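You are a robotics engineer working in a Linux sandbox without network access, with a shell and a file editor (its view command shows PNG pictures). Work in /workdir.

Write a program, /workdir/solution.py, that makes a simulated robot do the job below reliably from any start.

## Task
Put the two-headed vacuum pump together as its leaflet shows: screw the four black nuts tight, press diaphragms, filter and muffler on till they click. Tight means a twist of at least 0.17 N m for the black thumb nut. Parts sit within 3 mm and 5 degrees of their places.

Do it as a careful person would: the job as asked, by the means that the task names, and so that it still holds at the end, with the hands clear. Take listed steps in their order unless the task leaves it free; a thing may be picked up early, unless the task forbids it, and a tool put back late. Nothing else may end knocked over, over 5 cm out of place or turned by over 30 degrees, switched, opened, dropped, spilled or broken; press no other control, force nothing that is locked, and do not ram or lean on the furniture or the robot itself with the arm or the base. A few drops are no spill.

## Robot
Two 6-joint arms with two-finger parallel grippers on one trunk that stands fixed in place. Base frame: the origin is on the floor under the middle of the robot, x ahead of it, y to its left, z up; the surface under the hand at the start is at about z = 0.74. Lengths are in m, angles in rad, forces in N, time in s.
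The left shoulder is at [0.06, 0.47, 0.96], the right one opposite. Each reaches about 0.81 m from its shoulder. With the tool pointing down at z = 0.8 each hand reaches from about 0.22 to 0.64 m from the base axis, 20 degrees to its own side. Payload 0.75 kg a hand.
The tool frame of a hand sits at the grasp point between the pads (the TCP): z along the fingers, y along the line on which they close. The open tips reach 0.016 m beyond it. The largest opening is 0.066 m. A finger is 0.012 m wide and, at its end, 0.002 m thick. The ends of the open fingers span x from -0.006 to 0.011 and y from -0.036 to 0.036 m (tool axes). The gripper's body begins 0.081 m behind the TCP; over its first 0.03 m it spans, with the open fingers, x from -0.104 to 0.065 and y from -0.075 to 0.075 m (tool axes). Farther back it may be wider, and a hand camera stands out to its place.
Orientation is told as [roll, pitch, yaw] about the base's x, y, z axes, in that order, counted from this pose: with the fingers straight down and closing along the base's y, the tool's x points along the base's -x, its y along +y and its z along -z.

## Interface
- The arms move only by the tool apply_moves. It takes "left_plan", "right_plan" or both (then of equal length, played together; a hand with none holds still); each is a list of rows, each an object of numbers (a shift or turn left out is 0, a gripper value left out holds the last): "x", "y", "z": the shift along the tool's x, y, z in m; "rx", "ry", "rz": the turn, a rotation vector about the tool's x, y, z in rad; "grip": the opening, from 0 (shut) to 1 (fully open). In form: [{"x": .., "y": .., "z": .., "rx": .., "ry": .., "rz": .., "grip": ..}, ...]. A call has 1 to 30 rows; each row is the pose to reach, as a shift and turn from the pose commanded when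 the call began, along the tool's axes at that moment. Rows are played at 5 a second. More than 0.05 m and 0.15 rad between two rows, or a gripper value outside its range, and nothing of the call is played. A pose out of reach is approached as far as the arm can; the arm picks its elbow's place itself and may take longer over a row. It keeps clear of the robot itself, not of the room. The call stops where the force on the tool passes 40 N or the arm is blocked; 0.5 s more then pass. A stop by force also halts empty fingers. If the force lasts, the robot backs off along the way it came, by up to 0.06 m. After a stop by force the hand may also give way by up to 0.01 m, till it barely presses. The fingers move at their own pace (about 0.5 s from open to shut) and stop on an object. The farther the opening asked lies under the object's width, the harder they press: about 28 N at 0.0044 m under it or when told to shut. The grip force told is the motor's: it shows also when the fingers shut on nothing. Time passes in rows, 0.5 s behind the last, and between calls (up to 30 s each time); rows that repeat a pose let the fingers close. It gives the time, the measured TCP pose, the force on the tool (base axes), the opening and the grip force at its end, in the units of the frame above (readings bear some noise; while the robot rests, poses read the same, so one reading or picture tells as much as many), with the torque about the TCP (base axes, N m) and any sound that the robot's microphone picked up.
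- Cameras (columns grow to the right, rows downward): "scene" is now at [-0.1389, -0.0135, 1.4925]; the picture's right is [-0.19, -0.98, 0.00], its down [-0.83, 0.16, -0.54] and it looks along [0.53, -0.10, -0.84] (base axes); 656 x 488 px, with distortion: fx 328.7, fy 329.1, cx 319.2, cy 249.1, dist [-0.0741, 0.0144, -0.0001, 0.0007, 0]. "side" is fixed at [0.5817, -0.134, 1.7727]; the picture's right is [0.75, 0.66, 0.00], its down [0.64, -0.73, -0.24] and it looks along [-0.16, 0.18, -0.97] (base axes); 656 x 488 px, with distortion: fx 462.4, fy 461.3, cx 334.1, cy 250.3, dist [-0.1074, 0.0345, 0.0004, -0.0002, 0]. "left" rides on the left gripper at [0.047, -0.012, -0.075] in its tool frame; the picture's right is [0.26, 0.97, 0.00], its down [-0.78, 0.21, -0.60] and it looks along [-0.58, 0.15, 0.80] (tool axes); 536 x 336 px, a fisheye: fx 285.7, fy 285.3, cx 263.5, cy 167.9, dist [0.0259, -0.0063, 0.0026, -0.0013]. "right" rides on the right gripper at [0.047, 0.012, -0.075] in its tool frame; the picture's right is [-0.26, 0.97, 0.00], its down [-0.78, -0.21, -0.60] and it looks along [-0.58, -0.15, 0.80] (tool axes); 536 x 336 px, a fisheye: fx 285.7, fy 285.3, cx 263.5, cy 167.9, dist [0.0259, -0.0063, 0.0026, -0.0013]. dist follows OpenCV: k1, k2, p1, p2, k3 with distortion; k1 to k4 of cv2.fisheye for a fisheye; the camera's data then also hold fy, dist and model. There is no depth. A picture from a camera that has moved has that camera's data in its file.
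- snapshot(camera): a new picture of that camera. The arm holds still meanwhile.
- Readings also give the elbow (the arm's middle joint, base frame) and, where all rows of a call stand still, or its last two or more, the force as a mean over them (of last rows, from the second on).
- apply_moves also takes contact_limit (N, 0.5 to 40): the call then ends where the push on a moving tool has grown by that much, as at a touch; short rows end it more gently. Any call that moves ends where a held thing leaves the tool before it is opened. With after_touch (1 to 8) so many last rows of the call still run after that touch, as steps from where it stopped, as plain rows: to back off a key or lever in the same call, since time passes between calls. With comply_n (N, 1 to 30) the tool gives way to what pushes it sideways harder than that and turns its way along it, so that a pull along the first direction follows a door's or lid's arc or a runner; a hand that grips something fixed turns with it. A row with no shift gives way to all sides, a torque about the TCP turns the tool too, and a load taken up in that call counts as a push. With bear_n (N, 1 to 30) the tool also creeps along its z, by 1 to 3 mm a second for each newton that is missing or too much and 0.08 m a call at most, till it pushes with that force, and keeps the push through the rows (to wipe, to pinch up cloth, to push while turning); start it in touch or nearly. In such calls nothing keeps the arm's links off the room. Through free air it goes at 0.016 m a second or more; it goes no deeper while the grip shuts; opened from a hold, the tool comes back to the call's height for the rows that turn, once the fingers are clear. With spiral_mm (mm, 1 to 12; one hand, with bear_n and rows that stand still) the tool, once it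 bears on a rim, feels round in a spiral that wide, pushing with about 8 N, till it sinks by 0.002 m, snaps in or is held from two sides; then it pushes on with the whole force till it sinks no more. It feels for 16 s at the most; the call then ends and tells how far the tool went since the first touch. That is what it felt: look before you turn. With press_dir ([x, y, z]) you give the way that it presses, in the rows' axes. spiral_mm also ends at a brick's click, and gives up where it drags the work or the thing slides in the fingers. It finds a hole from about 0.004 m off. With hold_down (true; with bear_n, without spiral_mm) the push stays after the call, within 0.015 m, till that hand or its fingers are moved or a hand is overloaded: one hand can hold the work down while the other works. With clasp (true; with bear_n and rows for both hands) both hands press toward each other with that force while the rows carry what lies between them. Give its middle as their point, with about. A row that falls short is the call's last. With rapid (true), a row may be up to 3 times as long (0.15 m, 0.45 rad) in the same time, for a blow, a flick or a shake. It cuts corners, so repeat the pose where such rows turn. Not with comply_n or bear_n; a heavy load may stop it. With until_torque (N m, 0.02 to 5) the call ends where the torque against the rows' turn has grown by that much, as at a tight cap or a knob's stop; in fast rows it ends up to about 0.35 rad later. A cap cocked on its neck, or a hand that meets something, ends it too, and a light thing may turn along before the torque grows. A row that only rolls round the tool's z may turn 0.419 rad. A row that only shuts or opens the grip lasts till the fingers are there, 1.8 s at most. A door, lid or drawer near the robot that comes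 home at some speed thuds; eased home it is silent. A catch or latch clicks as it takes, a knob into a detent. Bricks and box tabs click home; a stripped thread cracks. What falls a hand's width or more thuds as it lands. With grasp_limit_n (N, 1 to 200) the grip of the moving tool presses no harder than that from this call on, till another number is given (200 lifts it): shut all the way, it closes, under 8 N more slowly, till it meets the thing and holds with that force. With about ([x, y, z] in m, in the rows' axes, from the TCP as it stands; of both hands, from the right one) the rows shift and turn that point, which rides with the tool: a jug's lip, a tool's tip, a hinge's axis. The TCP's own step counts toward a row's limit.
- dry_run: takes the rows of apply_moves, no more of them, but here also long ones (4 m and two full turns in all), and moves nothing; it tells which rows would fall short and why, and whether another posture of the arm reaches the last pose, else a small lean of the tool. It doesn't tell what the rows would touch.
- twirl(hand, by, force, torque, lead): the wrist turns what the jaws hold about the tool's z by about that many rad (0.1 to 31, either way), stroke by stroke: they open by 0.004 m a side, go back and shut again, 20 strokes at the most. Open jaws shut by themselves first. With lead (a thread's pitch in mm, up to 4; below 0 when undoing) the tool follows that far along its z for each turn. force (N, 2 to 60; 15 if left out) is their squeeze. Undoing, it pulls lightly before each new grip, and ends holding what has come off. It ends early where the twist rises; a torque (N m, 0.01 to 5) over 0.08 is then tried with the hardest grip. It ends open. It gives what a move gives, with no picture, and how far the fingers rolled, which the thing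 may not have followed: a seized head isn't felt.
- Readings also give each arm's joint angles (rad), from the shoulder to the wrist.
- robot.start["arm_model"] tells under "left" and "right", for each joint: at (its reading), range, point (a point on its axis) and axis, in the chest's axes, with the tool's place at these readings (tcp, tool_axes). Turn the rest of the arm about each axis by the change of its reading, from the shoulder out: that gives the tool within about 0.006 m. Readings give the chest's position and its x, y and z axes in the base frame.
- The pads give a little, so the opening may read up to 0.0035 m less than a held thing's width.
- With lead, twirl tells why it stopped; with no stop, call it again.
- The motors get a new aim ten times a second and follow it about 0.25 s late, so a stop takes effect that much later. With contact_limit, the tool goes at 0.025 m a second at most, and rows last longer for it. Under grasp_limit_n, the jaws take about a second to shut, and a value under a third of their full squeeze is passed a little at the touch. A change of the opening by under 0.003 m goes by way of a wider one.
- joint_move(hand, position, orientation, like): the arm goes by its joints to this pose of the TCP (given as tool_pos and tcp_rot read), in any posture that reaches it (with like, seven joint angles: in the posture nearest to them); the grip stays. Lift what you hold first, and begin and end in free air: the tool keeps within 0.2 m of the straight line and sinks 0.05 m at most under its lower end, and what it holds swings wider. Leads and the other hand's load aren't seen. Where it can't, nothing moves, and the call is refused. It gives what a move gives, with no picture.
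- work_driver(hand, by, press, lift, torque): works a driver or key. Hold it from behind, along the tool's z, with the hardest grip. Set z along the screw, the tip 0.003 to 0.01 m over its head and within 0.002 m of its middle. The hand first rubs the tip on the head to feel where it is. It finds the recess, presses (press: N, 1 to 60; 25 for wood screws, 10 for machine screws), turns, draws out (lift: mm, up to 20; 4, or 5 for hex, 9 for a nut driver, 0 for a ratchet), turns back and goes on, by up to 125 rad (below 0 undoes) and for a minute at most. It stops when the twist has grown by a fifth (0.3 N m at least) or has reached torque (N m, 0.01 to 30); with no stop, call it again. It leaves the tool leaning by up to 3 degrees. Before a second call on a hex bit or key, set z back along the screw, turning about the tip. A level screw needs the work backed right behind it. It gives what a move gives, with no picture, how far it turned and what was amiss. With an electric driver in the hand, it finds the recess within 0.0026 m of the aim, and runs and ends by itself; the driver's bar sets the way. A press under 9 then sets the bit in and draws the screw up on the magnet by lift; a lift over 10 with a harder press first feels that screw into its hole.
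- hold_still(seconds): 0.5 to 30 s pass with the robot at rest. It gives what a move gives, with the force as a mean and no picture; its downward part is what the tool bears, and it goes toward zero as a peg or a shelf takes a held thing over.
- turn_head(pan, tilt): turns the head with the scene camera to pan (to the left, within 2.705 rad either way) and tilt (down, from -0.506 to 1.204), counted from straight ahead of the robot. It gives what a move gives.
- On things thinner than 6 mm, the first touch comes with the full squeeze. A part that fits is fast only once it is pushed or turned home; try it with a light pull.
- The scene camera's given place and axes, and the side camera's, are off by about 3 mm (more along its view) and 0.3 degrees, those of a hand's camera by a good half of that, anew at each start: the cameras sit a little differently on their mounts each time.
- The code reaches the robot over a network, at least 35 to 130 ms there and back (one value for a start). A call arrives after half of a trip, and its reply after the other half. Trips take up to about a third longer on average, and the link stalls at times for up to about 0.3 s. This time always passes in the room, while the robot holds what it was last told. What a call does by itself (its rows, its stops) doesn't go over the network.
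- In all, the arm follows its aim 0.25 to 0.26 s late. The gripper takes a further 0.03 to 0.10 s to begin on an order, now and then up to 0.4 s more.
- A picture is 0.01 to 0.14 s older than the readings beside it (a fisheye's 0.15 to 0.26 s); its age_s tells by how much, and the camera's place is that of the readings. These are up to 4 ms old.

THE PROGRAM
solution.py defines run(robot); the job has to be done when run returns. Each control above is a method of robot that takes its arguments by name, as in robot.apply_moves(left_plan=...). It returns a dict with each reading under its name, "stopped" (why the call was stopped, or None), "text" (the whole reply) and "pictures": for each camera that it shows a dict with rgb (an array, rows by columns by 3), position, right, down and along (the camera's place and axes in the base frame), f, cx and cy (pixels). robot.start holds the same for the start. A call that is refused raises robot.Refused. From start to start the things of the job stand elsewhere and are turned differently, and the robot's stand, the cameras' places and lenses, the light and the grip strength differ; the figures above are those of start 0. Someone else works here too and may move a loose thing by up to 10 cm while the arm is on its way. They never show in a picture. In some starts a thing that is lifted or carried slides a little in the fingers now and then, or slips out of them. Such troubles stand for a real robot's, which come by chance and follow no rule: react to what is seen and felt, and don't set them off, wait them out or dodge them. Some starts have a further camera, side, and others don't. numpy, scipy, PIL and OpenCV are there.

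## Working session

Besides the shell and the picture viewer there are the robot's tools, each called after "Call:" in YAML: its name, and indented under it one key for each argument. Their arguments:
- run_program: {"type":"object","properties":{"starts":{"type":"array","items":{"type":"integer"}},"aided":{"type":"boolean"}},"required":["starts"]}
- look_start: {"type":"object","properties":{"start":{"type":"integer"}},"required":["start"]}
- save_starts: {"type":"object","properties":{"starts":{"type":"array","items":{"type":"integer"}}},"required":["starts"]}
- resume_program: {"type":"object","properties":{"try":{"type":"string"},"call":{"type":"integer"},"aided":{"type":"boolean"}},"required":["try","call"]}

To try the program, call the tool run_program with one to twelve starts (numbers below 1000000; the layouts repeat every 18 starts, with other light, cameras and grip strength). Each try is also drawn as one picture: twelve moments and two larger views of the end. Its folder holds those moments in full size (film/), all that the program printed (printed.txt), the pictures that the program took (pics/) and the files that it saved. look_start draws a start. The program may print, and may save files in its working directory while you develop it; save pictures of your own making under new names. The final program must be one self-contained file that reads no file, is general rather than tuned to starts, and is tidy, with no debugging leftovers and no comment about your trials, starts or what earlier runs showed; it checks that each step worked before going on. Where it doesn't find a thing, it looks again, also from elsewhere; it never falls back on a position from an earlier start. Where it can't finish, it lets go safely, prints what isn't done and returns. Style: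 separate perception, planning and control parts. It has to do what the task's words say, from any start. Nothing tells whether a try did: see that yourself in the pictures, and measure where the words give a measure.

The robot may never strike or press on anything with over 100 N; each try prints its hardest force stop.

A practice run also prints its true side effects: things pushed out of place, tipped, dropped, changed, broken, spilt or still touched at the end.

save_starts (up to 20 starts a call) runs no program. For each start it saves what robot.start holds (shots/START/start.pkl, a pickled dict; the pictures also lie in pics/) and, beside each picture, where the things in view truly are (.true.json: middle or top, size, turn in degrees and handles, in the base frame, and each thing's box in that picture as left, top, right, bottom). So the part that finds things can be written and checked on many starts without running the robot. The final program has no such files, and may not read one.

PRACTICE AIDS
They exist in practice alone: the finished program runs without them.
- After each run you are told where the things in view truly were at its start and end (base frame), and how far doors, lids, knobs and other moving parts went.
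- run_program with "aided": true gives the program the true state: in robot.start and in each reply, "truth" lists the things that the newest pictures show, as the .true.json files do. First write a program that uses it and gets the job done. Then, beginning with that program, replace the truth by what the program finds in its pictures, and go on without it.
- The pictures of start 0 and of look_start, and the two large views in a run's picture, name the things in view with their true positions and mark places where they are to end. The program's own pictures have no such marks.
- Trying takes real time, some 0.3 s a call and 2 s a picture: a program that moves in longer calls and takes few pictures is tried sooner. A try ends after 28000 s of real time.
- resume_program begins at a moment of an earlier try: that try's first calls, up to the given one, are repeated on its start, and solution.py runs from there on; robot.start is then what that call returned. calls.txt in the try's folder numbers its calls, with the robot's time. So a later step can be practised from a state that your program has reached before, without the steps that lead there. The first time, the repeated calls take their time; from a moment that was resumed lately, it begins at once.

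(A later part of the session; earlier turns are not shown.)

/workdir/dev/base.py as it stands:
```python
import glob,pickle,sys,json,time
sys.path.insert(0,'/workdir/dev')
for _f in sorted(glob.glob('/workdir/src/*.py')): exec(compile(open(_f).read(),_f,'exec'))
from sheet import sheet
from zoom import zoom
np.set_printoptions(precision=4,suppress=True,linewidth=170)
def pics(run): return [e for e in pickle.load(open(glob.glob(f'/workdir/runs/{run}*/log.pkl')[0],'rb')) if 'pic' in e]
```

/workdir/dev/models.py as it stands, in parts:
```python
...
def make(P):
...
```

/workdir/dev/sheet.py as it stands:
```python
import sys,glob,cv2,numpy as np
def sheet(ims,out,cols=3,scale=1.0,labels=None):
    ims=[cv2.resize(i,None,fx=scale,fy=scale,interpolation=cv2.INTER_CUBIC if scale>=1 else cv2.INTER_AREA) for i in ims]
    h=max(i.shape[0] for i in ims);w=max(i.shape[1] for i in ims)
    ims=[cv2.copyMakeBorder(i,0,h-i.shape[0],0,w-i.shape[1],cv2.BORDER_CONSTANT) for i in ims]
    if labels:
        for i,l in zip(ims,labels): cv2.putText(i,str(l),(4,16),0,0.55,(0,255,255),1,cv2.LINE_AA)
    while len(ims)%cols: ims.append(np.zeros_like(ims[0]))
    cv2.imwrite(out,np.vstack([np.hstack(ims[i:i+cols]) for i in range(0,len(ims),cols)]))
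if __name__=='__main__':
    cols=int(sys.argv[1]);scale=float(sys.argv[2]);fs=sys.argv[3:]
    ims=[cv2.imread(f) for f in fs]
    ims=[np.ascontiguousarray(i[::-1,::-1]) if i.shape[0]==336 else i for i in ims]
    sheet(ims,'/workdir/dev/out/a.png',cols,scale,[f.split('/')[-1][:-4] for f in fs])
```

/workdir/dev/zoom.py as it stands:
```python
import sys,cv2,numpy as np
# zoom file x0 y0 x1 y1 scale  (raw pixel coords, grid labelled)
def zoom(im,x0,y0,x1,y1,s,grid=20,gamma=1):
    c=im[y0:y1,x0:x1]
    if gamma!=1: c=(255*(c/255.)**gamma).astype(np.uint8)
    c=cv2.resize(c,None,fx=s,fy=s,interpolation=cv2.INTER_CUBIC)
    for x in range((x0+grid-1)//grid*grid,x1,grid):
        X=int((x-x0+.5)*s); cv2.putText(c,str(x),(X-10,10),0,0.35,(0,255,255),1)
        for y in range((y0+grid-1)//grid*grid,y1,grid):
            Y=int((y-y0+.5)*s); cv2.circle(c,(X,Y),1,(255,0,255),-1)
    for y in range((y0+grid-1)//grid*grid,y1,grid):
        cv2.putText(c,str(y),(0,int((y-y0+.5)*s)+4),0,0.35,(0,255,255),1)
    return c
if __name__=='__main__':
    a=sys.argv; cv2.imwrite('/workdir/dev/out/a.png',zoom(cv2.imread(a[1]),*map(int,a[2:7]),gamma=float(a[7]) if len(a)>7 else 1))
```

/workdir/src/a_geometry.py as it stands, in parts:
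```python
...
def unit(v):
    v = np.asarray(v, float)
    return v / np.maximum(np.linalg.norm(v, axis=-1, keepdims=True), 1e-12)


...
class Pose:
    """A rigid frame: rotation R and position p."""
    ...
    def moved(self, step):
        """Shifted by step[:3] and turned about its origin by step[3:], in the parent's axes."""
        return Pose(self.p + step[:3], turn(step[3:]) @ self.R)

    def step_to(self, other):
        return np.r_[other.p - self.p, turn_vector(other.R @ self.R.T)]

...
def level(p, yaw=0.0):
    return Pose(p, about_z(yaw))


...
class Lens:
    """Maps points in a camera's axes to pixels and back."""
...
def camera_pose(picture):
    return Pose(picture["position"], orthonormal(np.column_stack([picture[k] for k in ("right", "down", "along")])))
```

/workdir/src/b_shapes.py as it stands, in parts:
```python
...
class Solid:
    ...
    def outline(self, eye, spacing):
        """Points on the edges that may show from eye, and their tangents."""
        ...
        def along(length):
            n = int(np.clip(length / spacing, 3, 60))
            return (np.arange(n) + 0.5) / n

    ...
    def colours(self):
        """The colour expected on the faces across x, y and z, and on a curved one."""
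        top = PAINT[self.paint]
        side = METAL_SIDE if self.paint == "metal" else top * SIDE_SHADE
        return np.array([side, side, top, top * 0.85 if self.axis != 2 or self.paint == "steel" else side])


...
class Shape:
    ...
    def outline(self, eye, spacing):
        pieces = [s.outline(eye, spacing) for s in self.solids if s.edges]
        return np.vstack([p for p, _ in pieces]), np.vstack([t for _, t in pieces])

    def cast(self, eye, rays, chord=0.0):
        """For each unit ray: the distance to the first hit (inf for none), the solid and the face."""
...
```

View /workdir/dev/out/a.png

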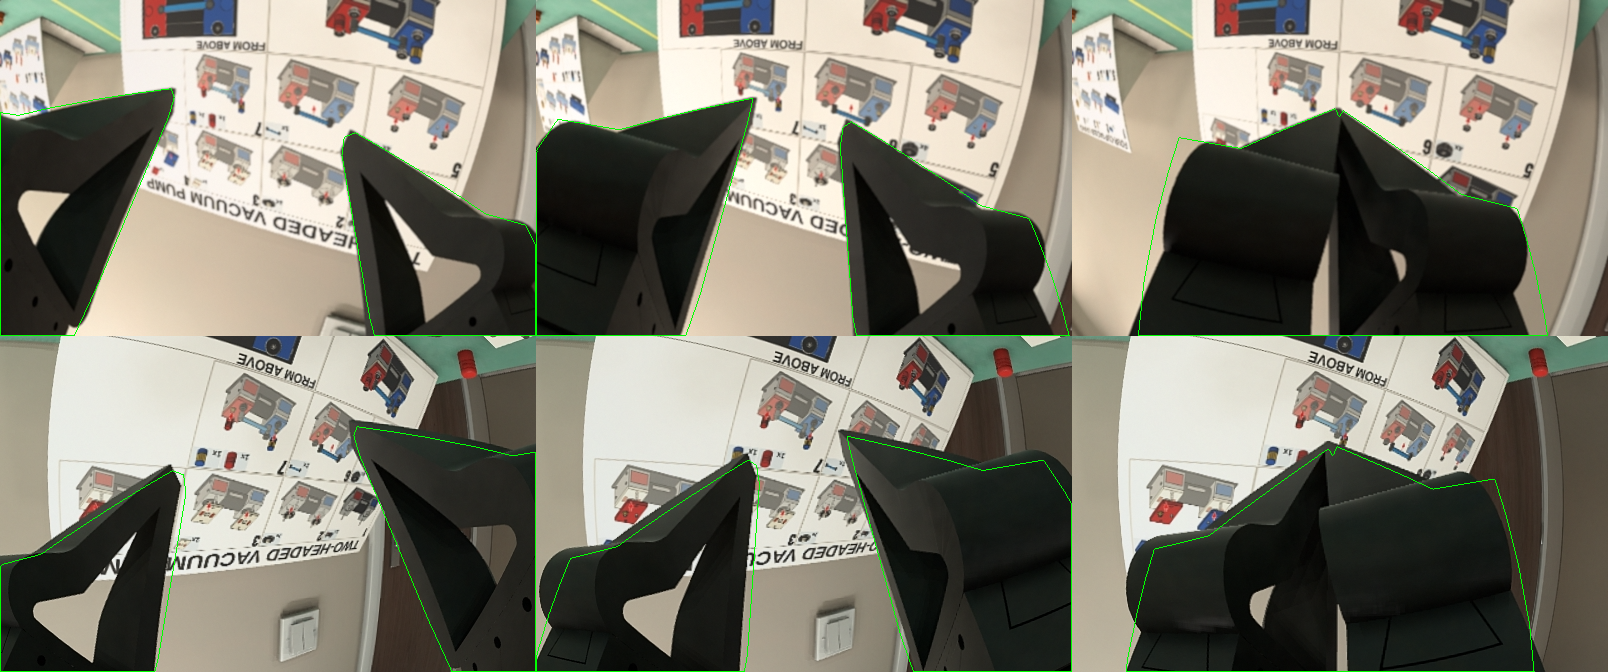

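```bash
cd /workdir; cat > src/d_perception.py <<'EOF'

# ======================================================================
# Perception
# ======================================================================

FINGER_BLADE = np.array([[6, 1.5, 16], [-6, 1.5, 16], [6, 3, 16], [-6.5, 3, 18], [-18.5, 3, -44.5], [22.5, 2.5, -35],
                         [20.5, 23.5, -43.5], [-20, 22, -45], [-21, 7, -74], [-20, 22, -75]]) * MM
FINGER_KNUCKLE = np.array([[19, 3, -36], [19, 22, -37], [24, 3, -43], [23, 29, -43], [25, 3.5, -65],
                           [21.5, 22, -71.5], [-20, 5, -74.5], [-20, 22, -75], [0, 3, -35], [0, 22, -35]]) * MM


def finger_mask(lens, mount, opening, size, margin):
    """The pixels of a hand's picture that its fingers cover."""
    mask = np.zeros(size, np.uint8)
    share = np.linspace(0, 1, 5)[:, None, None]
    for corners in (FINGER_BLADE, FINGER_KNUCKLE):
        i, j = np.triu_indices(len(corners), 1)
        points = (corners[i] * share + corners[j] * (1 - share)).reshape(-1, 3) + [0, opening / 2, 0]
        for side in (1, -1):
            pixels = lens.project(mount.inv(points * [1, side, 1]))
            cv2.fillConvexPoly(mask, cv2.convexHull(np.round(pixels).astype(np.int32)), 1)
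    return cv2.dilate(mask, cv2.getStructuringElement(cv2.MORPH_ELLIPSE, (2 * margin + 1,) * 2)) > 0


def sample(image, pixels):
    """The image's values at these pixels, interpolated."""
    shape = pixels.shape[:-1]
    flat = pixels.reshape(-1, 2).astype(np.float32)
    count = len(flat)
    flat = np.vstack([flat, np.zeros((-count % 1024, 2), np.float32)]).reshape(-1, 1024, 2)
    values = cv2.remap(image, flat, None, cv2.INTER_LINEAR, borderMode=cv2.BORDER_REPLICATE)
    return values.reshape(-1, *image.shape[2:])[:count].reshape(shape + image.shape[2:])


class View:
    """A picture, the frame that carries its camera (the tool, for a hand) and the camera's mount on it."""

    def __init__(self, picture, carrier, mount, blind=None):
        self.rgb = picture["rgb"].astype(np.float32)
        self.smooth = cv2.GaussianBlur(self.rgb, (0, 0), 0.6)
        self.lens, self.carrier, self.mount = Lens(picture), carrier, mount
        self.clear = np.zeros(self.rgb.shape[:2], bool)
        self.clear[2:-2, 2:-2] = True
        if blind is not None:
            self.clear &= ~blind

    @property
    def camera(self):
        return self.carrier @ self.mount

    def project(self, points):
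        return self.lens.project(self.camera.inv(points))

    def rays(self, pixels):
        return self.lens.rays(pixels) @ self.camera.R.T

    def shows(self, pixels):
        x, y = np.round(pixels[..., 0]).astype(int), np.round(pixels[..., 1]).astype(int)
        rows, columns = self.clear.shape
        return self.clear[np.clip(y, 0, rows - 1), np.clip(x, 0, columns - 1)]

    def on_plane(self, pixels, height):
        rays, eye = self.rays(pixels), self.camera.p
        return eye + rays * ((height - eye[2]) / np.minimum(rays[..., 2], -0.05))[..., None]


class Item:
    """A shape with its pose, in the base frame or, when carried, in the tool's.

    slack says how far (one sigma) the pose may be off: three shifts and three turns.
    """

    def __init__(self, shape, pose, slack=None, carried=False):
        self.shape, self.pose, self.carried = shape, pose, carried
        self.slack = np.zeros(6) if slack is None else np.array(slack, float)
        self.edges = 0
        self.support = 0.0

    def place(self, view):
        return view.carrier @ self.pose if self.carried else self.pose


def cast_scene(view, items, rays, chord=0.0):
    """For rays from the camera: the depth of the first hit, the item hit, its solid and the colour to expect."""
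    eye = view.camera.p
    depth, owner, solid = np.full(len(rays), np.inf), np.full(len(rays), -1), np.full(len(rays), -1)
    colour = np.tile(PAINT["mat"], (len(rays), 1))
    for index, item in enumerate(items):
        pose = item.place(view)
        towards = pose(item.shape.middle) - eye
        near = np.flatnonzero(np.linalg.norm(np.cross(rays, towards), axis=1) < item.shape.radius)
        if len(near):
            d, which, face = item.shape.cast(pose.inv(eye), rays[near] @ pose.R, chord)
            first = d < depth[near]
            hit = near[first]
            depth[hit], owner[hit], solid[hit] = d[first], index, which[first]
            colour[hit] = item.shape.colours[which[first], face[first]]
    return depth, owner, solid, colour


class Edges:
    """The points on the items' edges that the view should show, and the change of colour across each."""

    def __init__(self, view, items, pitch=4.0):
        eye = view.camera.p
        points, tangents, owner = [np.zeros((0, 3))], [np.zeros((0, 3))], [np.zeros(0, int)]
        for index, item in enumerate(items):
            pose = item.place(view)
            spacing = pitch * np.linalg.norm(pose(item.shape.middle) - eye) / view.lens.focal[0]
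            p, t = item.shape.outline(pose.inv(eye), spacing)
            points.append(pose(p))
            tangents.append(t @ pose.R.T)
            owner.append(np.full(len(p), index))
        points, tangents, owner = np.vstack(points), np.vstack(tangents), np.concatenate(owner)
        pixels = view.project(points)
        ahead = unit(points - eye) @ view.camera.R[:, 2] > 0.3
        keep = np.flatnonzero(view.shows(pixels) & ahead)
        reach = np.linalg.norm(points[keep] - eye, axis=1)
        depth = cast_scene(view, items, unit(points[keep] - eye), 0.05 * MM)[0]
        keep = keep[depth > reach - 0.6 * MM]
        self.points, self.owner, self.pixels = points[keep], owner[keep], pixels[keep]
        self.along = unit(view.project(self.points + tangents[keep] * 1e-4) - self.pixels)
        self.normal = self.along[:, ::-1] * [1, -1]
        self.change = np.zeros((len(keep), 3))
        if len(keep):
            beside = np.vstack([self.pixels + 1.2 * self.normal, self.pixels - 1.2 * self.normal])
            colour = cast_scene(view, items, view.rays(beside))[3]
            self.change = colour[:len(keep)] - colour[len(keep):]

    def strength(self, gradient):
        """How well colour gradients (point, candidate, rgb) across the edges agree with the expected change."""
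        size = np.linalg.norm(self.change, axis=1)[:, None]
        signed = np.einsum("nkc,nc->nk", gradient, unit(self.change))
        plain = np.linalg.norm(gradient, axis=-1)
        return np.where(size > 110, np.maximum(signed, 0), np.maximum(signed, 0.7 * plain))

    def match(self, view, span):
        """The offset along each normal to the likeliest edge in the picture, and its weight."""
        steps = np.arange(-span - 1.0, span + 1.01, 0.5)
        line = self.pixels[:, None] + steps[None, :, None] * self.normal[:, None]
        profile = sum(sample(view.smooth, line + s * self.along[:, None]) for s in (-1.0, 0.0, 1.0)) / 3
        strength = self.strength(profile[:, 2:] - profile[:, :-2])
        left, mid, right, offsets = strength[:, :-2], strength[:, 1:-1], strength[:, 2:], steps[2:-2]
        peak = (mid >= left) & (mid > right) & (mid > 3.0) & view.shows(line[:, 2:-2])
        score = peak * np.sqrt(np.minimum(mid, 60)) * np.exp(-(offsets / span) ** 2)
        rows, best = np.arange(len(score)), score.argmax(1)
        left, mid, right = left[rows, best], mid[rows, best], right[rows, best]
        offset = offsets[best] + 0.25 * (left - right) / np.minimum(left - 2 * mid + right, -1e-6)
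        found = score[rows, best] > 0
        return np.where(found, offset, 0.0), found * np.minimum(mid / 20, 1.0)

    def pixel_motion(self, view):
        """How each pixel moves as its point moves: (point, 2, 3)."""
        return np.stack([view.project(self.points + d) - self.pixels for d in np.eye(3) * 1e-5], -1) / 1e-5


def rigid_motion(motion, points, centre, axes=None):
    """Pixel motion for three shifts and three turns about centre, along the given axes."""
    swing = np.cross((points - centre)[:, None], motion)
    return np.concatenate([motion, swing] if axes is None else [motion @ axes, swing @ axes], -1)


def fit(view, items, slack, spans=(6, 3, 2, 2)):
    """Adjusts the view's carrier and the items, each within its slack, till the edges agree with the picture.

    Returns the carrier's covariance. Each item is told how many edge points it shows, and the share confirmed.
    """
    scale = np.concatenate([slack] + [item.slack for item in items])
    state = np.zeros(len(scale))
    carrier, poses = view.carrier, [item.pose for item in items]
    carried = np.array([item.carried for item in items])
    spread = np.eye(len(scale))
    for span in spans:
        edges = Edges(view, items)
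        if len(edges.owner) < 6:
            break
        offset, weight = edges.match(view, span)
        motion = edges.pixel_motion(view)
        slope = np.zeros((len(offset), 2, len(scale)))
        slope[..., :6] = -rigid_motion(motion, edges.points, view.carrier.p) * ~carried[edges.owner, None, None]
        for index, item in enumerate(items):
            own = edges.owner == index
            slope[own, :, 6 * index + 6:6 * index + 12] = rigid_motion(
                motion[own], edges.points[own], item.place(view).p, view.carrier.R if item.carried else None)
        slope = np.einsum("nu,nuk->nk", edges.normal, slope) * scale
        step = np.zeros(len(scale))
        for width in np.geomspace(span * 0.7, max(0.5, span * 0.2), 5):
            w = weight / (1 + ((offset - slope @ step) / width) ** 2) ** 2
            spread = np.linalg.inv(slope.T @ (slope * w[:, None]) + np.eye(len(scale)))
            step = spread @ (slope.T @ (w * offset) - state)
        state += step
        shift = (state * scale).reshape(-1, 6)
        view.carrier = carrier.moved(shift[0])
        confirmed = (weight > 0.2) & (np.abs(offset - slope @ step) < 1.0)
        for index, item in enumerate(items):
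            item.pose = poses[index].moved(shift[index + 1])
            own = edges.owner == index
            item.edges = int(own.sum())
            item.support = confirmed[own].mean() if item.edges else 0.0
    return spread[:6, :6] * np.outer(slack, slack)


def scan(view, items, steps, target=None):
    """Tries these steps on the carrier, or on one item, and keeps the one whose edges agree best."""
    edges = Edges(view, items, 6.0)
    own = (np.array([not items[i].carried for i in edges.owner], bool) if target is None
           else edges.owner == items.index(target))
    chosen = np.flatnonzero(own)[::max(1, own.sum() // 250)]
    if len(chosen) < 6:
        return
    motion = edges.pixel_motion(view)[chosen]
    for name in ("points", "pixels", "normal", "change"):
        setattr(edges, name, getattr(edges, name)[chosen])
    if target is None:
        slope = -rigid_motion(motion, edges.points, view.carrier.p)
    else:
        slope = rigid_motion(motion, edges.points, target.place(view).p, view.carrier.R if target.carried else None)
    pixels = edges.pixels[:, None] + np.einsum("nuk,sk->nsu", slope, steps)
    soft, across = cv2.GaussianBlur(view.rgb, (0, 0), 1.3), 1.5 * edges.normal[:, None]
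    strength = edges.strength(sample(soft, pixels + across) - sample(soft, pixels - across))
    best = steps[np.where(view.shows(pixels), np.sqrt(np.minimum(strength, 70)), 2.0).sum(0).argmax()]
    if target is None:
        view.carrier = view.carrier.moved(best)
    else:
        target.pose = target.pose.moved(best)


def grid(*ranges):
    """All combinations of values; each range is (half its width, its step)."""
    axes = [np.arange(-round(width / step), round(width / step) + 1) * step for width, step in ranges]
    return np.stack(np.meshgrid(*axes, indexing="ij"), -1).reshape(-1, len(ranges))


def sweep_aim(view, items, angle):
    """Finds the camera's aim when it may be off by this angle."""
    turns = grid((angle, 0.009), (angle, 0.009), (angle * 0.6, 0.035)) @ view.camera.R.T
    scan(view, items, np.hstack([np.cross(view.camera.p - view.carrier.p, turns), turns]))

EOF
cat >> dev/base.py <<'EOF'
def overlay(view,items,scale=1):
    im=cv2.resize(view.rgb[:,:,::-1].astype(np.uint8),None,fx=scale,fy=scale,interpolation=cv2.INTER_CUBIC)
    E=Edges(view,items)
    if len(E.owner):
        o,w=E.match(view,2)
        for p,a,b in zip(E.pixels,o,w):
            c=(0,255,255) if b>0.2 and abs(a)<1 else (255,0,255)
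            cv2.circle(im,tuple(np.round(((p+.5)*scale-.5)*16).astype(int)),int(8*min(scale,2)),c,-1,cv2.LINE_AA,4)
    return np.ascontiguousarray(im[::-1,::-1]) if view.lens.fisheye else im
NAMES={'valve plate':'plate','blue pump head':'blue','red pump head':'red','link pipe':'pipe','pump diaphragm':'diaphragm','black thumb nut':'nut','inlet filter':'filter','exhaust muffler':'muffler','pump drive':'drive'}
def true_pose(t): return level([t['centre'][0],t['centre'][1],t['foot_top_z'][0]],np.radians(t['yaw']+90))
EOF
cat > dev/calib.py <<'EOF'
from base import *
import models; models.__dict__.update(globals())
P=models.P; P.update(by=71,bh=65,sx=40,hx=40,hhx=40)
import os
if os.path.exists('P.json'): P.update(json.load(open('P.json')))
S=models.make(P)
T=json.load(open('/workdir/shots/0/pics/000_side.true.json'))['things']
E=pics('003')+pics('005')[5:]
E=[e for e in E if e['pic']['model']=='fisheye']
out=[];ims=[]
for n,e in enumerate(E):
    tool=Pose(e['mp'],e['mR']); mt=tool.inv@camera_pose(e['pic'])
    v=View(e['pic'],tool,mt,finger_mask(Lens(e['pic']),mt,e['w'],(336,536),9))
    items=[]
    for t in T:
        k=NAMES[t['name']]; ps=true_pose(t)
        if k=='red' and n>=21: ps.p[:2]=[0.357,0.211]
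        it=Item(S[k],ps,[.4*MM,.4*MM,0,0,0,0.005 if k in('plate','red','blue','pipe') else 0]); it.k=k; items.append(it)
    t0=time.time(); sweep_aim(v,items,0.11); t1=time.time()
    fit(v,items,np.r_[[6*MM]*3,[.05]*3],(10,6,4,3,2,2)); t2=time.time()
    d=tool.step_to(v.carrier)
    print(n,e['h'][0],e['q'].round(2),'dp',(d[:3]*1e3).round(1),'dr',np.degrees(d[3:]).round(1),' '.join(f'{i.k[:3]}{i.edges}:{i.support:.2f}' for i in items if i.edges>25),f'{t1-t0:.2f} {t2-t1:.2f}')
    out.append((v,items,e,tool)); ims.append(overlay(v,items,1.2))
pickle.dump([(v.carrier.p,v.carrier.R,[(i.k,i.pose.p,i.pose.R) for i in it]) for v,it,e,t in out],open('fits.pkl','wb'))
sheet([ims[i] for i in map(int,sys.argv[1:])],'out/a.png',3)
EOF
cd dev; python3 calib.py 1 7 8 16 18 19 21 26 27
```

```text
0 l [ 0.51  0.51  1.59  0.01  1.04 -0.  ] dp [-1.9 -2.2  1.8] dr [-1.  -1.1  2. ] pla213:0.81 red212:0.51 dia68:0.85 nut41:0.80 nut28:0.61 muf37:0.81 0.78 0.17
1 l [ 0.51  0.69  1.36  0.01  1.08 -0.  ] dp [-2.2 -1.9  2.1] dr [-1.  -1.1  2. ] pla252:0.87 red101:0.89 dia77:0.83 nut68:0.71 muf43:0.77 0.30 0.19
2 l [0.5  0.94 0.85 0.   1.25 0.  ] dp [-4.1 -1.7  1.9] dr [-0.6 -1.5  1.7] pla228:0.88 dia98:0.78 dri60:0.70 0.20 0.16
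3 l [ 0.44  0.98  0.81  0.    0.9  -0.  ] dp [-1.9 -0.4  4. ] dr [-1.3  0.6  1.8] dia97:0.70 dia35:0.89 muf63:0.56 0.15 0.15
4 l [ 0.46  1.09  0.72  0.01  0.79 -0.  ] dp [-3.8  0.2  3.4] dr [-1.5  0.3  1.8] dia90:0.61 muf80:0.51 0.11 0.13
5 l [ 0.71  0.86  0.87 -0.    1.07  0.  ] dp [-3.6 -0.3  3.4] dr [-2.  -0.5  1.8] pla121:0.79 blu57:0.75 pla31:1.00 dia80:0.80 dia71:0.82 nut32:0.88 muf38:0.63 dri519:0.74 0.30 0.23
6 l [ 0.71  0.87  0.86  0.    0.91 -0.7 ] dp [-2.4  1.4  3.3] dr [-2.7 -0.4  1.8] pip67:0.73 dia73:0.78 fil52:0.75 dri328:0.79 0.42 0.25
7 l [ 0.69  0.75  1.28 -0.    1.1  -0.  ] dp [-2.6 -3.   2.3] dr [-1.  -1.   2.1] pla37:1.00 red205:0.72 dia39:0.87 nut77:0.56 dri370:0.64 0.21 0.19
8 l [ 0.85  0.82  1.07 -0.    1.24 -0.8 ] dp [-1.7 -2.4  4.4] dr [-1.8 -0.4  2.1] blu147:0.78 pla51:0.88 pip146:0.81 nut63:0.70 nut47:0.77 nut42:0.88 dri624:0.70 0.19 0.23
9 l [ 0.88  0.91  0.93 -0.01  1.05 -0.8 ] dp [-2.  -1.6  5.9] dr [-2.1  0.1  2. ] blu164:0.85 pla57:0.95 pip122:0.70 dia54:0.81 nut48:0.77 dri637:0.66 0.30 0.21
10 l [ 0.52 -0.26  2.04  0.    1.35 -0.51] dp [-0.5 -0.7  1.4] dr [-1.3 -1.2  1.9] pla126:0.89 blu121:0.83 pla36:0.83 red168:0.80 pip62:0.79 dia52:0.83 nut33:0.85 nut34:0.88 dia46:0.78 nut31:0.61 dri445:0.68 0.28 0.24
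11 r [ 0.41  0.55  1.48  0.01  1.12 -0.01] dp [-0.5  0.5  1. ] dr [-2.9  0.6 -1.5] blu190:0.73 pla114:0.89 nut27:0.85 fil65:0.77 dri33:0.97 0.30 0.17
12 r [ 0.4   0.73  1.3   0.01  1.12 -0.01] dp [-0.7  0.6  1.1] dr [-3.   0.6 -1.5] blu169:0.79 pla141:0.92 fil81:0.70 dri65:0.77 0.37 0.18
13 r [ 0.53  0.92  0.88  0.01  1.34 -0.  ] dp [-0.5 -1.1 -0.9] dr [-2.5  0.3 -1.8] blu67:1.00 pla186:0.84 dia88:0.85 fil58:0.57 dri192:0.73 0.58 0.17
14 r [0.43 1.02 0.68 0.01 1.11 0.  ] dp [-1.3  2.  -0.8] dr [-2.3  1.4 -2.1] dia103:0.83 fil84:0.74 0.15 0.14
15 r [0.65 0.85 0.82 0.01 1.22 0.  ] dp [-1.  -1.1 -2.1] dr [-1.9  0.3 -2.1] pla55:0.91 red27:1.00 nut32:0.78 dia70:0.84 fil69:0.77 dri454:0.69 0.21 0.19
16 r [ 0.65  0.85  0.88  0.01  1.07 -0.7 ] dp [-1.  -1.3 -3. ] dr [-1.5  0.7 -1.7] pla57:1.00 pip60:0.95 dia63:0.81 dia91:0.86 dri407:0.73 0.19 0.22
17 r [ 0.74  0.89  0.72  0.01  1.26 -0.7 ] dp [-0.6 -2.3 -2.2] dr [-1.7  0.4 -2.2] pla144:0.93 red30:1.00 pip60:0.92 dia53:0.79 nut34:0.79 dia72:0.92 dri496:0.55 0.25 0.21
18 r [ 0.81  0.82  1.06  0.    1.14 -0.7 ] dp [-0.4 -2.3 -0. ] dr [-2.2  0.3 -1.8] pla60:0.97 pla26:0.81 red158:0.87 pip173:0.77 nut43:0.79 dri793:0.70 0.43 0.32
19 r [ 0.72  0.66  1.44  0.    1.02 -0.  ] dp [ 0.  -0.3 -0.2] dr [-2.5  0.  -1.4] blu234:0.78 pla90:0.99 nut37:0.70 nut77:0.70 dri555:0.55 0.47 0.30
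20 l [ 0.61  0.35  1.77  0.    1.01 -0.  ] dp [-1.7 -3.6  4. ] dr [-0.9 -1.2  2.1] pla186:0.85 red215:0.71 dia62:0.79 nut39:0.64 nut50:0.64 dia38:0.39 muf30:0.97 dri186:0.61 0.38 0.24
21 l [0.6  0.37 2.03 0.01 0.43 0.49] dp [-3.4 -4.1  3.8] dr [-1.2 -0.6  2.3] pla199:0.86 red78:0.01 pip43:0.70 dia62:0.81 nut26:0.65 muf32:0.81 dri57:0.56 0.60 0.18
22 l [ 0.44  0.44  1.95  0.02  0.44 -0.82] dp [-0.7 -0.6  2.4] dr [-1.5 -1.2  2. ] pla199:0.87 blu60:0.48 pla30:0.73 red60:0.87 dia52:0.83 dri526:0.62 0.28 0.29
23 l [ 0.54  0.8   1.01  0.    1.32 -0.  ] dp [-2.7 -3.1  2.1] dr [-0.3 -1.3  1.9] pla245:0.88 pip43:0.67 dia82:0.84 dri190:0.83 0.31 0.22
24 l [ 0.41  0.81  1.25  0.    0.64 -0.  ] dp [-2.7 -0.4  1.8] dr [-1.9 -0.9  1.9] pla103:0.88 dia44:0.95 muf72:0.71 dri34:0.68 0.15 0.16
25 l [ 0.49  0.97  1.03  0.01  0.59 -0.01] dp [-3.6 -0.7  3. ] dr [-1.7 -0.6  2. ] pla93:1.00 dia125:0.74 muf84:0.56 dri26:0.54 0.21 0.17
26 l [ 0.76  0.86  0.74 -0.    1.54  0.  ] dp [-2.8 -0.2  2.9] dr [-1.8 -0.8  1.9] pla183:0.92 pip76:0.89 dia64:0.81 nut40:0.85 fil43:0.74 muf32:0.69 dri598:0.76 0.35 0.26
27 l [ 0.74  0.86  0.8  -0.    1.32  0.6 ] dp [-4.2 -1.5  4.1] dr [-1.8 -0.3  1.7] pla98:0.85 blu27:0.48 pla75:0.83 dia55:0.78 dri726:0.69 0.31 0.25
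28 l [ 0.86  0.71  1.15 -0.    1.07  0.8 ] dp [-4.4 -3.2  4.2] dr [-1.9 -0.2  1.9] blu120:0.85 pla74:0.95 red60:0.92 pip135:0.82 dia63:0.78 nut52:0.79 dia33:0.85 dri544:0.60 0.20 0.25
29 l [ 0.91  0.81  0.9  -0.01  1.43  0.8 ] dp [-4.4 -3.5  3.6] dr [-1.6 -0.4  2. ] pla34:0.56 red187:0.76 pip83:0.86 dia60:0.77 nut52:0.73 nut27:0.74 dia31:0.84 nut43:0.70 dri416:0.64 0.26 0.22
30 l [ 0.97  0.87  1.05 -0.    1.12  0.8 ] dp [-5.5 -4.1  5.1] dr [-1.9  0.1  1.7] pip122:0.62 nut70:0.60 nut68:0.68 dri593:0.65 0.45 0.21
31 l [ 0.53 -0.24  2.04  0.01  1.34 -0.5 ] dp [-1.3 -1.3  0.7] dr [-1.3 -1.4  2. ] pla129:0.89 blu120:0.80 pla36:0.81 red177:0.84 pip62:0.77 dia52:0.83 nut33:0.82 nut34:0.91 dia46:0.78 nut31:0.65 dri447:0.70 0.37 0.34
32 r [ 0.44  0.42  1.64  0.01  1.06 -0.01] dp [-0.   0.7  0.6] dr [-2.7  0.6 -1.5] blu261:0.82 pla138:0.91 dia63:0.90 nut52:0.85 fil60:0.80 0.51 0.27
33 r [ 0.39  0.46  1.92  0.02  0.46 -0.01] dp [-0.7  2.6 -1.6] dr [-1.4  1.1 -0.9] blu294:0.76 pla47:0.89 fil71:0.72 0.67 0.21
34 r [0.4  0.83 1.19 0.01 0.67 0.  ] dp [-0.5  2.9 -2.3] dr [-0.2  1.  -1.2] dia30:0.77 fil124:0.61 dri30:0.67 0.16 0.22
35 r [ 0.65  0.78  0.85  0.    1.5  -0.  ] dp [ 0.2 -2.1 -1.1] dr [-2.4  0.2 -2.3] blu77:0.90 pla209:0.87 pip101:0.81 nut39:0.74 dia71:0.85 dri531:0.81 0.28 0.30
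36 r [0.68 0.87 0.77 0.01 1.49 0.6 ] dp [ 0.2 -2.9  0.1] dr [-2.4  0.  -2.2] blu191:0.87 pla200:0.83 dia50:0.90 fil61:0.69 dri745:0.71 0.32 0.24
37 r [0.79 0.82 0.89 0.01 1.36 0.69] dp [ 0.9 -1.7 -0.9] dr [-2.4 -0.1 -2.1] pla45:0.98 blu153:0.84 pla79:0.91 pip99:0.89 nut34:0.79 dia33:0.88 nut52:0.69 dri669:0.68 0.40 0.24
38 r [ 0.91  0.68  1.41 -0.    0.83  0.8 ] dp [ 0.8 -0.5 -1.1] dr [-1.8  0.3 -1.3] pip111:0.72 nut33:0.79 nut78:0.72 nut31:0.74 dri610:0.63 0.37 0.21
39 r [0.97 0.69 1.1  0.   1.33 0.8 ] dp [ 1.3 -1.9  0. ] dr [-2.3 -0.7 -1.9] blu48:0.98 red98:0.92 pip94:0.79 nut50:0.80 nut51:0.80 dri694:0.67 0.22 0.24
40 r [ 0.88  0.48  1.91 -0.    0.43  0.  ] dp [-0.1  0.4 -1.2] dr [-1.4  1.1 -0.7] pla69:0.81 pla41:0.98 pip133:0.65 nut31:0.61 nut87:0.68 nut41:0.80 dri463:0.58 0.25 0.29
```

View /workdir/dev/out/a.png

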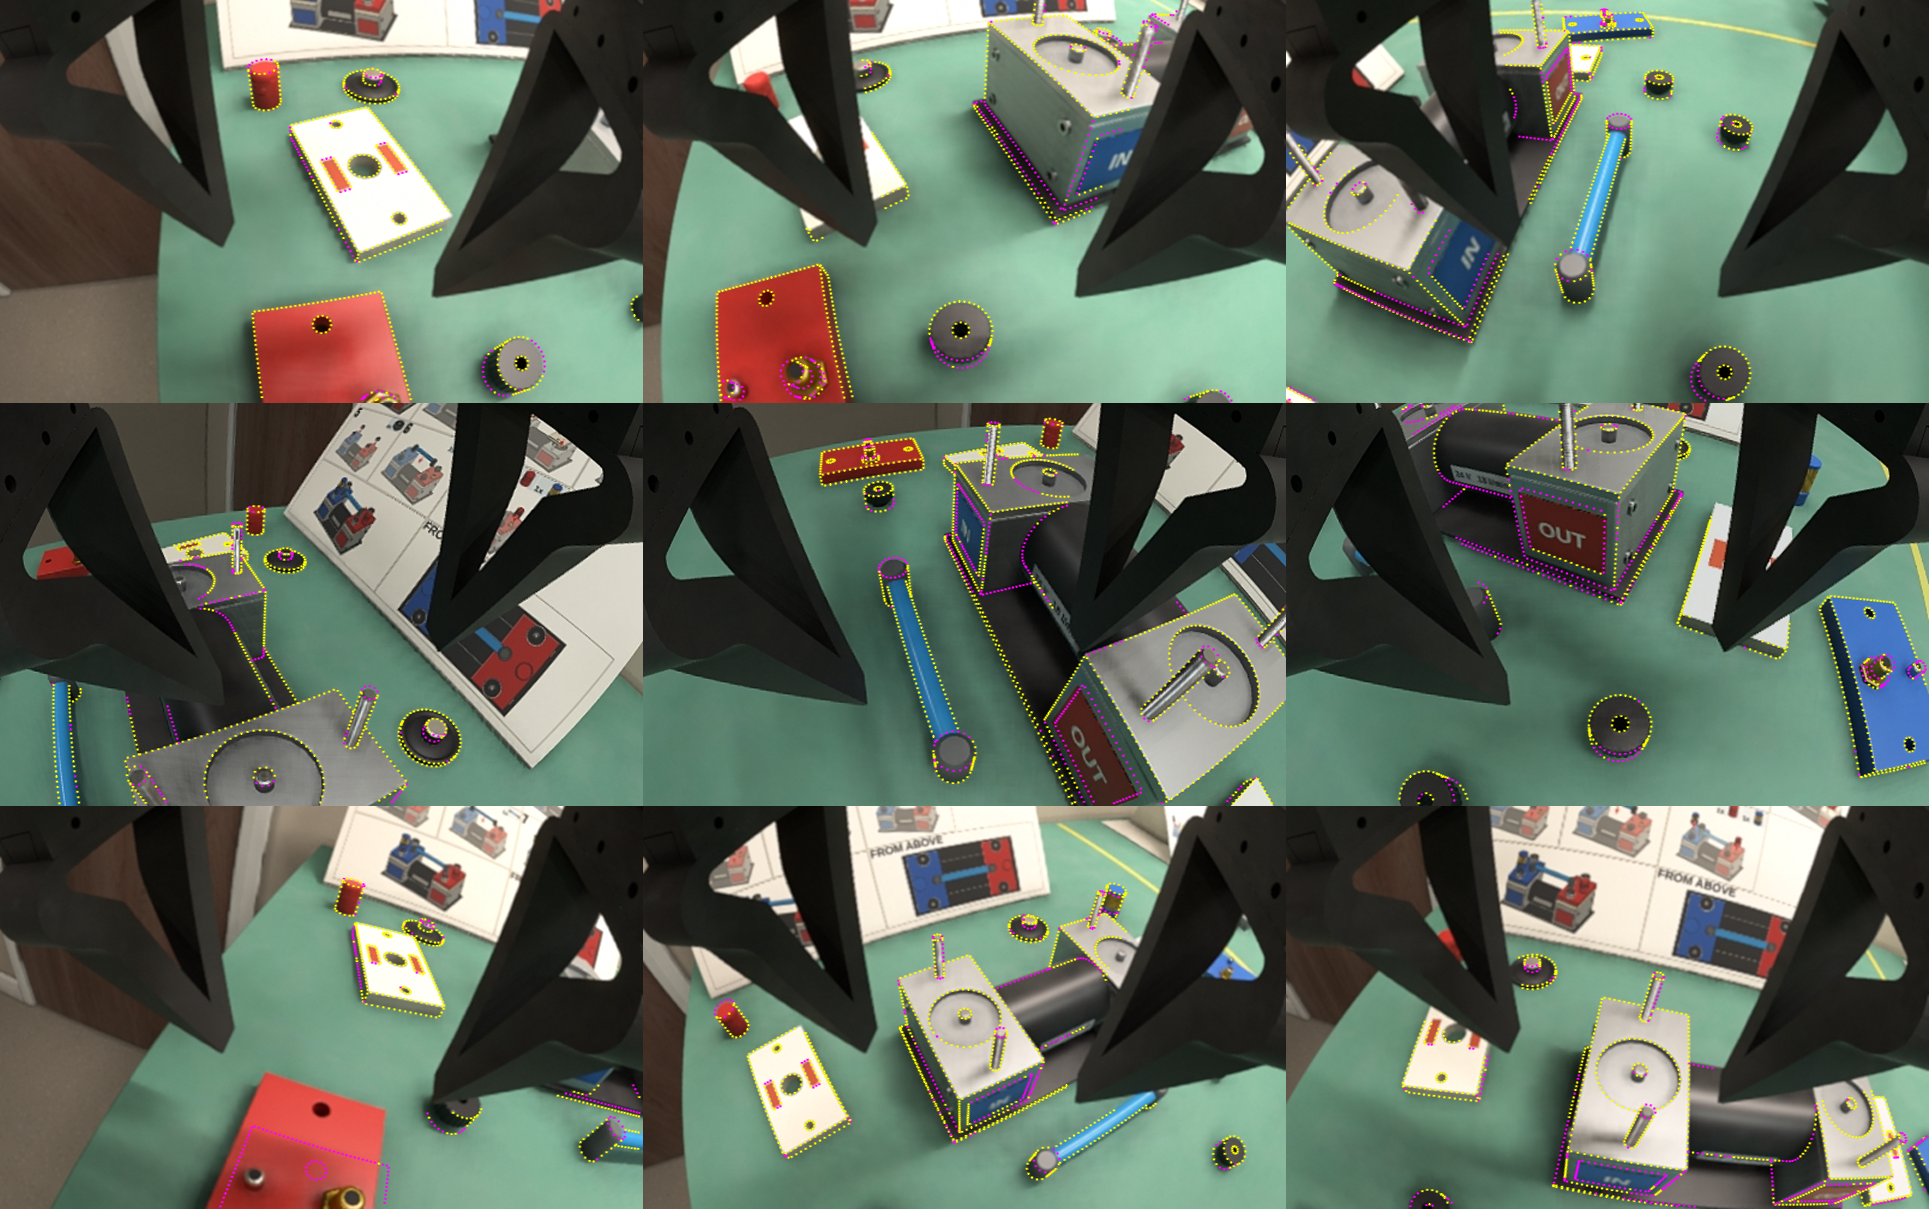

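```bash
cd /workdir; cat > dev/calib2.py <<'EOF'
from base import *
import models,os; models.__dict__.update(globals())
from scipy.spatial import cKDTree
P=models.P; P.update(by=71,bh=65,sx=40,hx=40,hhx=40,l0=12,l1=50,base=5)
if os.path.exists('P.json'): P.update(json.load(open('P.json')))
E=pics('003')+pics('005')[5:]
E=[e for e in E if e['pic']['model']=='fisheye']
F=pickle.load(open('fits.pkl','rb'))
keys=[k for k in P]
FIX=set(sys.argv[1].split(',')) if len(sys.argv)>1 else set()
V=[]
for n,(e,f) in enumerate(zip(E,F)):
    tool=Pose(e['mp'],e['mR']); mt=tool.inv@camera_pose(e['pic'])
    v=View(e['pic'],Pose(f[0],f[1]),mt,finger_mask(Lens(e['pic']),mt,e['w'],(336,536),9))
    V.append((v,[(k,Pose(p,R)) for k,p,R in f[2] if not(n==21 and k=='red')]))
for span in(5,4,3,2,2):
    S=models.make(P); Sd={}
    for k in keys:
        Q=dict(P);Q[k]+=1e-3;Sd[k]=models.make(Q)
    dep={k:[s for s in S if any(np.abs(a.centre-b.centre).max()+np.abs(a.half-b.half).max()>0 for a,b in zip(S[s].solids,Sd[k][s].solids))] for k in keys}
    H=np.eye(len(keys))*0.5;g=np.zeros(len(keys));tot=[]
    for v,L in V:
        items=[Item(S[k],ps,[.3*MM,.3*MM,0,0,0,0.004 if k in('plate','red','blue','pipe') else 0]) for k,ps in L]
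        fit(v,items,np.r_[[6*MM]*3,[.05]*3],(2,2))
        ed=Edges(v,items); o,w=ed.match(v,span); mo=ed.pixel_motion(v); nm=np.einsum('nu,nuk->nk',ed.normal,mo)
        J=np.zeros((len(o),len(keys))); eye=v.camera.p
        B=np.zeros((len(o),6+3*len(items))); B[:,:6]=-np.einsum('nu,nuk->nk',ed.normal,rigid_motion(mo,ed.points,v.carrier.p))*np.r_[[6*MM]*3,[.05]*3]
        for i,(it,(name,_)) in enumerate(zip(items,L)):
            own=np.flatnonzero(ed.owner==i)
            if not len(own): continue
            B[own,6+3*i:9+3*i]=(np.einsum('nu,nuk->nk',ed.normal[own],rigid_motion(mo[own],ed.points[own],it.pose.p))*it.slack)[:,[0,1,5]]
            sp=4*np.linalg.norm(it.pose(it.shape.middle)-eye)/v.lens.focal[0]
            p0=it.shape.outline(it.pose.inv(eye),sp)[0]; idx=cKDTree(it.pose(p0)).query(ed.points[own])[1]
            for j,k in enumerate(keys):
                if name in dep[k] and k not in FIX:
                    p1=Sd[k][name].outline(it.pose.inv(eye),sp)[0]
                    if len(p1)==len(p0): J[own,j]=np.einsum('nk,nk->n',nm[own],(p1-p0)[idx]@it.pose.R.T)/1e-3
        w=w/(1+(o/(span*0.4))**2)**2
        A=np.linalg.inv(B.T@(B*w[:,None])+np.eye(B.shape[1])); C=J.T@(B*w[:,None])
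        H+=J.T@(J*w[:,None])-C@A@C.T; g+=J.T@(w*o)-C@A@(B.T@(w*o)); tot.append(w.sum())
    d=np.linalg.solve(H,g)*1.3
    for k,x in zip(keys,d): P[k]+=float(x)
    print(span,np.abs(d).max(),sum(tot))
print({k:round(x,2) for k,x in P.items()}); json.dump(P,open('P.json','w'))
EOF
cd dev; time python3 calib2.py; python3 - <<'EOF'
from base import *
import models; models.__dict__.update(globals())
S=models.make(json.load(open('P.json')))
E=pics('003')+pics('005')[5:]
E=[e for e in E if e['pic']['model']=='fisheye']
F=pickle.load(open('fits.pkl','rb'))
ims=[]
for n,k in((25,'diaphragm'),(4,'diaphragm'),(25,'muffler'),(34,'filter'),(40,'nut'),(7,'nut'),(38,'pipe'),(30,'pipe'),(33,'blue'),(19,'blue'),(7,'red'),(19,'drive')):
    e,f=E[n],F[n]
    tool=Pose(e['mp'],e['mR']); mt=tool.inv@camera_pose(e['pic'])
    v=View(e['pic'],Pose(f[0],f[1]),mt,finger_mask(Lens(e['pic']),mt,e['w'],(336,536),9))
    items=[Item(S[a],Pose(p,R),[.3*MM,.3*MM,0,0,0,0]) for a,p,R in f[2]]
    fit(v,items,np.r_[[6*MM]*3,[.05]*3],(2,2))
    c=[it for it,a in zip(items,f[2]) if a[0]==k]; it=max(c,key=lambda i:i.edges)
    pts=[it.pose(it.shape.middle)] if k not in('pipe','drive') else [it.pose([0,s*0.054,0.013]) for s in(1,-1)] if k=='pipe' else [it.pose([0,-0.071,0.065])]
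    pt=min(pts,key=lambda p:np.linalg.norm(p-v.camera.p))
    u=np.array([535,335])-v.project(pt); o=overlay(v,items,4); o=cv2.copyMakeBorder(o,200,200,200,200,cv2.BORDER_CONSTANT); x,y=(u*4+200).astype(int)
    ims.append(o[max(y-170,0):y+170,max(x-200,0):x+200])
sheet(ims,'out/a.png',4)
EOF
```

```text
5 1.9904397164629992 21872.312896815285
4 2.388555538210025 22419.54341326555
3 1.4401588472682287 21363.22790108926
2 0.284116731559118 18729.060824778546
2 0.1749741951239266 18891.77431006354
{'by': 70.3, 'bh': 64.78, 'bw': 28.0, 'bl': 49.9, 'base': 5.73, 'basex': 53.95, 'basey': 105.33, 'sx': 40.1, 'sr': 2.91, 'sh': 98.48, 'rr': 22.9, 'mr': 27.64, 'mz': 36.44, 'lw': 23.2, 'l0': 14.02, 'l1': 50.79, 'pinr': 3.87, 'pinh': 67.59, 'pw': 28.07, 'pl': 50.15, 'ph': 9.53, 'hx': 39.97, 'hr': 3.44, 'cr': 9.48, 'oy0': 14.16, 'oy1': 21.84, 'ox': 11.84, 'hw': 28.03, 'hl': 49.98, 'hh': 11.16, 'hhx': 40.03, 'hhr': 3.69, 'ny': 15.76, 'nr': 4.55, 'nh': 23.17, 'hexr': 7.65, 'hexh': 14.14, 'ty': -16.42, 'tr': 3.01, 'th': 18.24, 'nutr': 11.64, 'nuth': 14.32, 'nuthole': 3.13, 'dr': 21.87, 'dh': 3.53, 'kr': 7.83, 'kh': 13.42, 'd2r': 11.0, 'd2h': 13.04, 'py': 54.0, 'pr': 8.41, 'pH': 23.01, 'tubr': 5.73, 'tubz': 17.08, 'fr': 11.86, 'fh': 38.5, 'fb': 11.45, 'fbr': 11.75, 'ft': 35.8, 'fmr': 11.39, 'mufr': 10.12, 'mufh': 29.74}
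real	0m40.741s
user	1m12.250s
sys	0m1.006s
```

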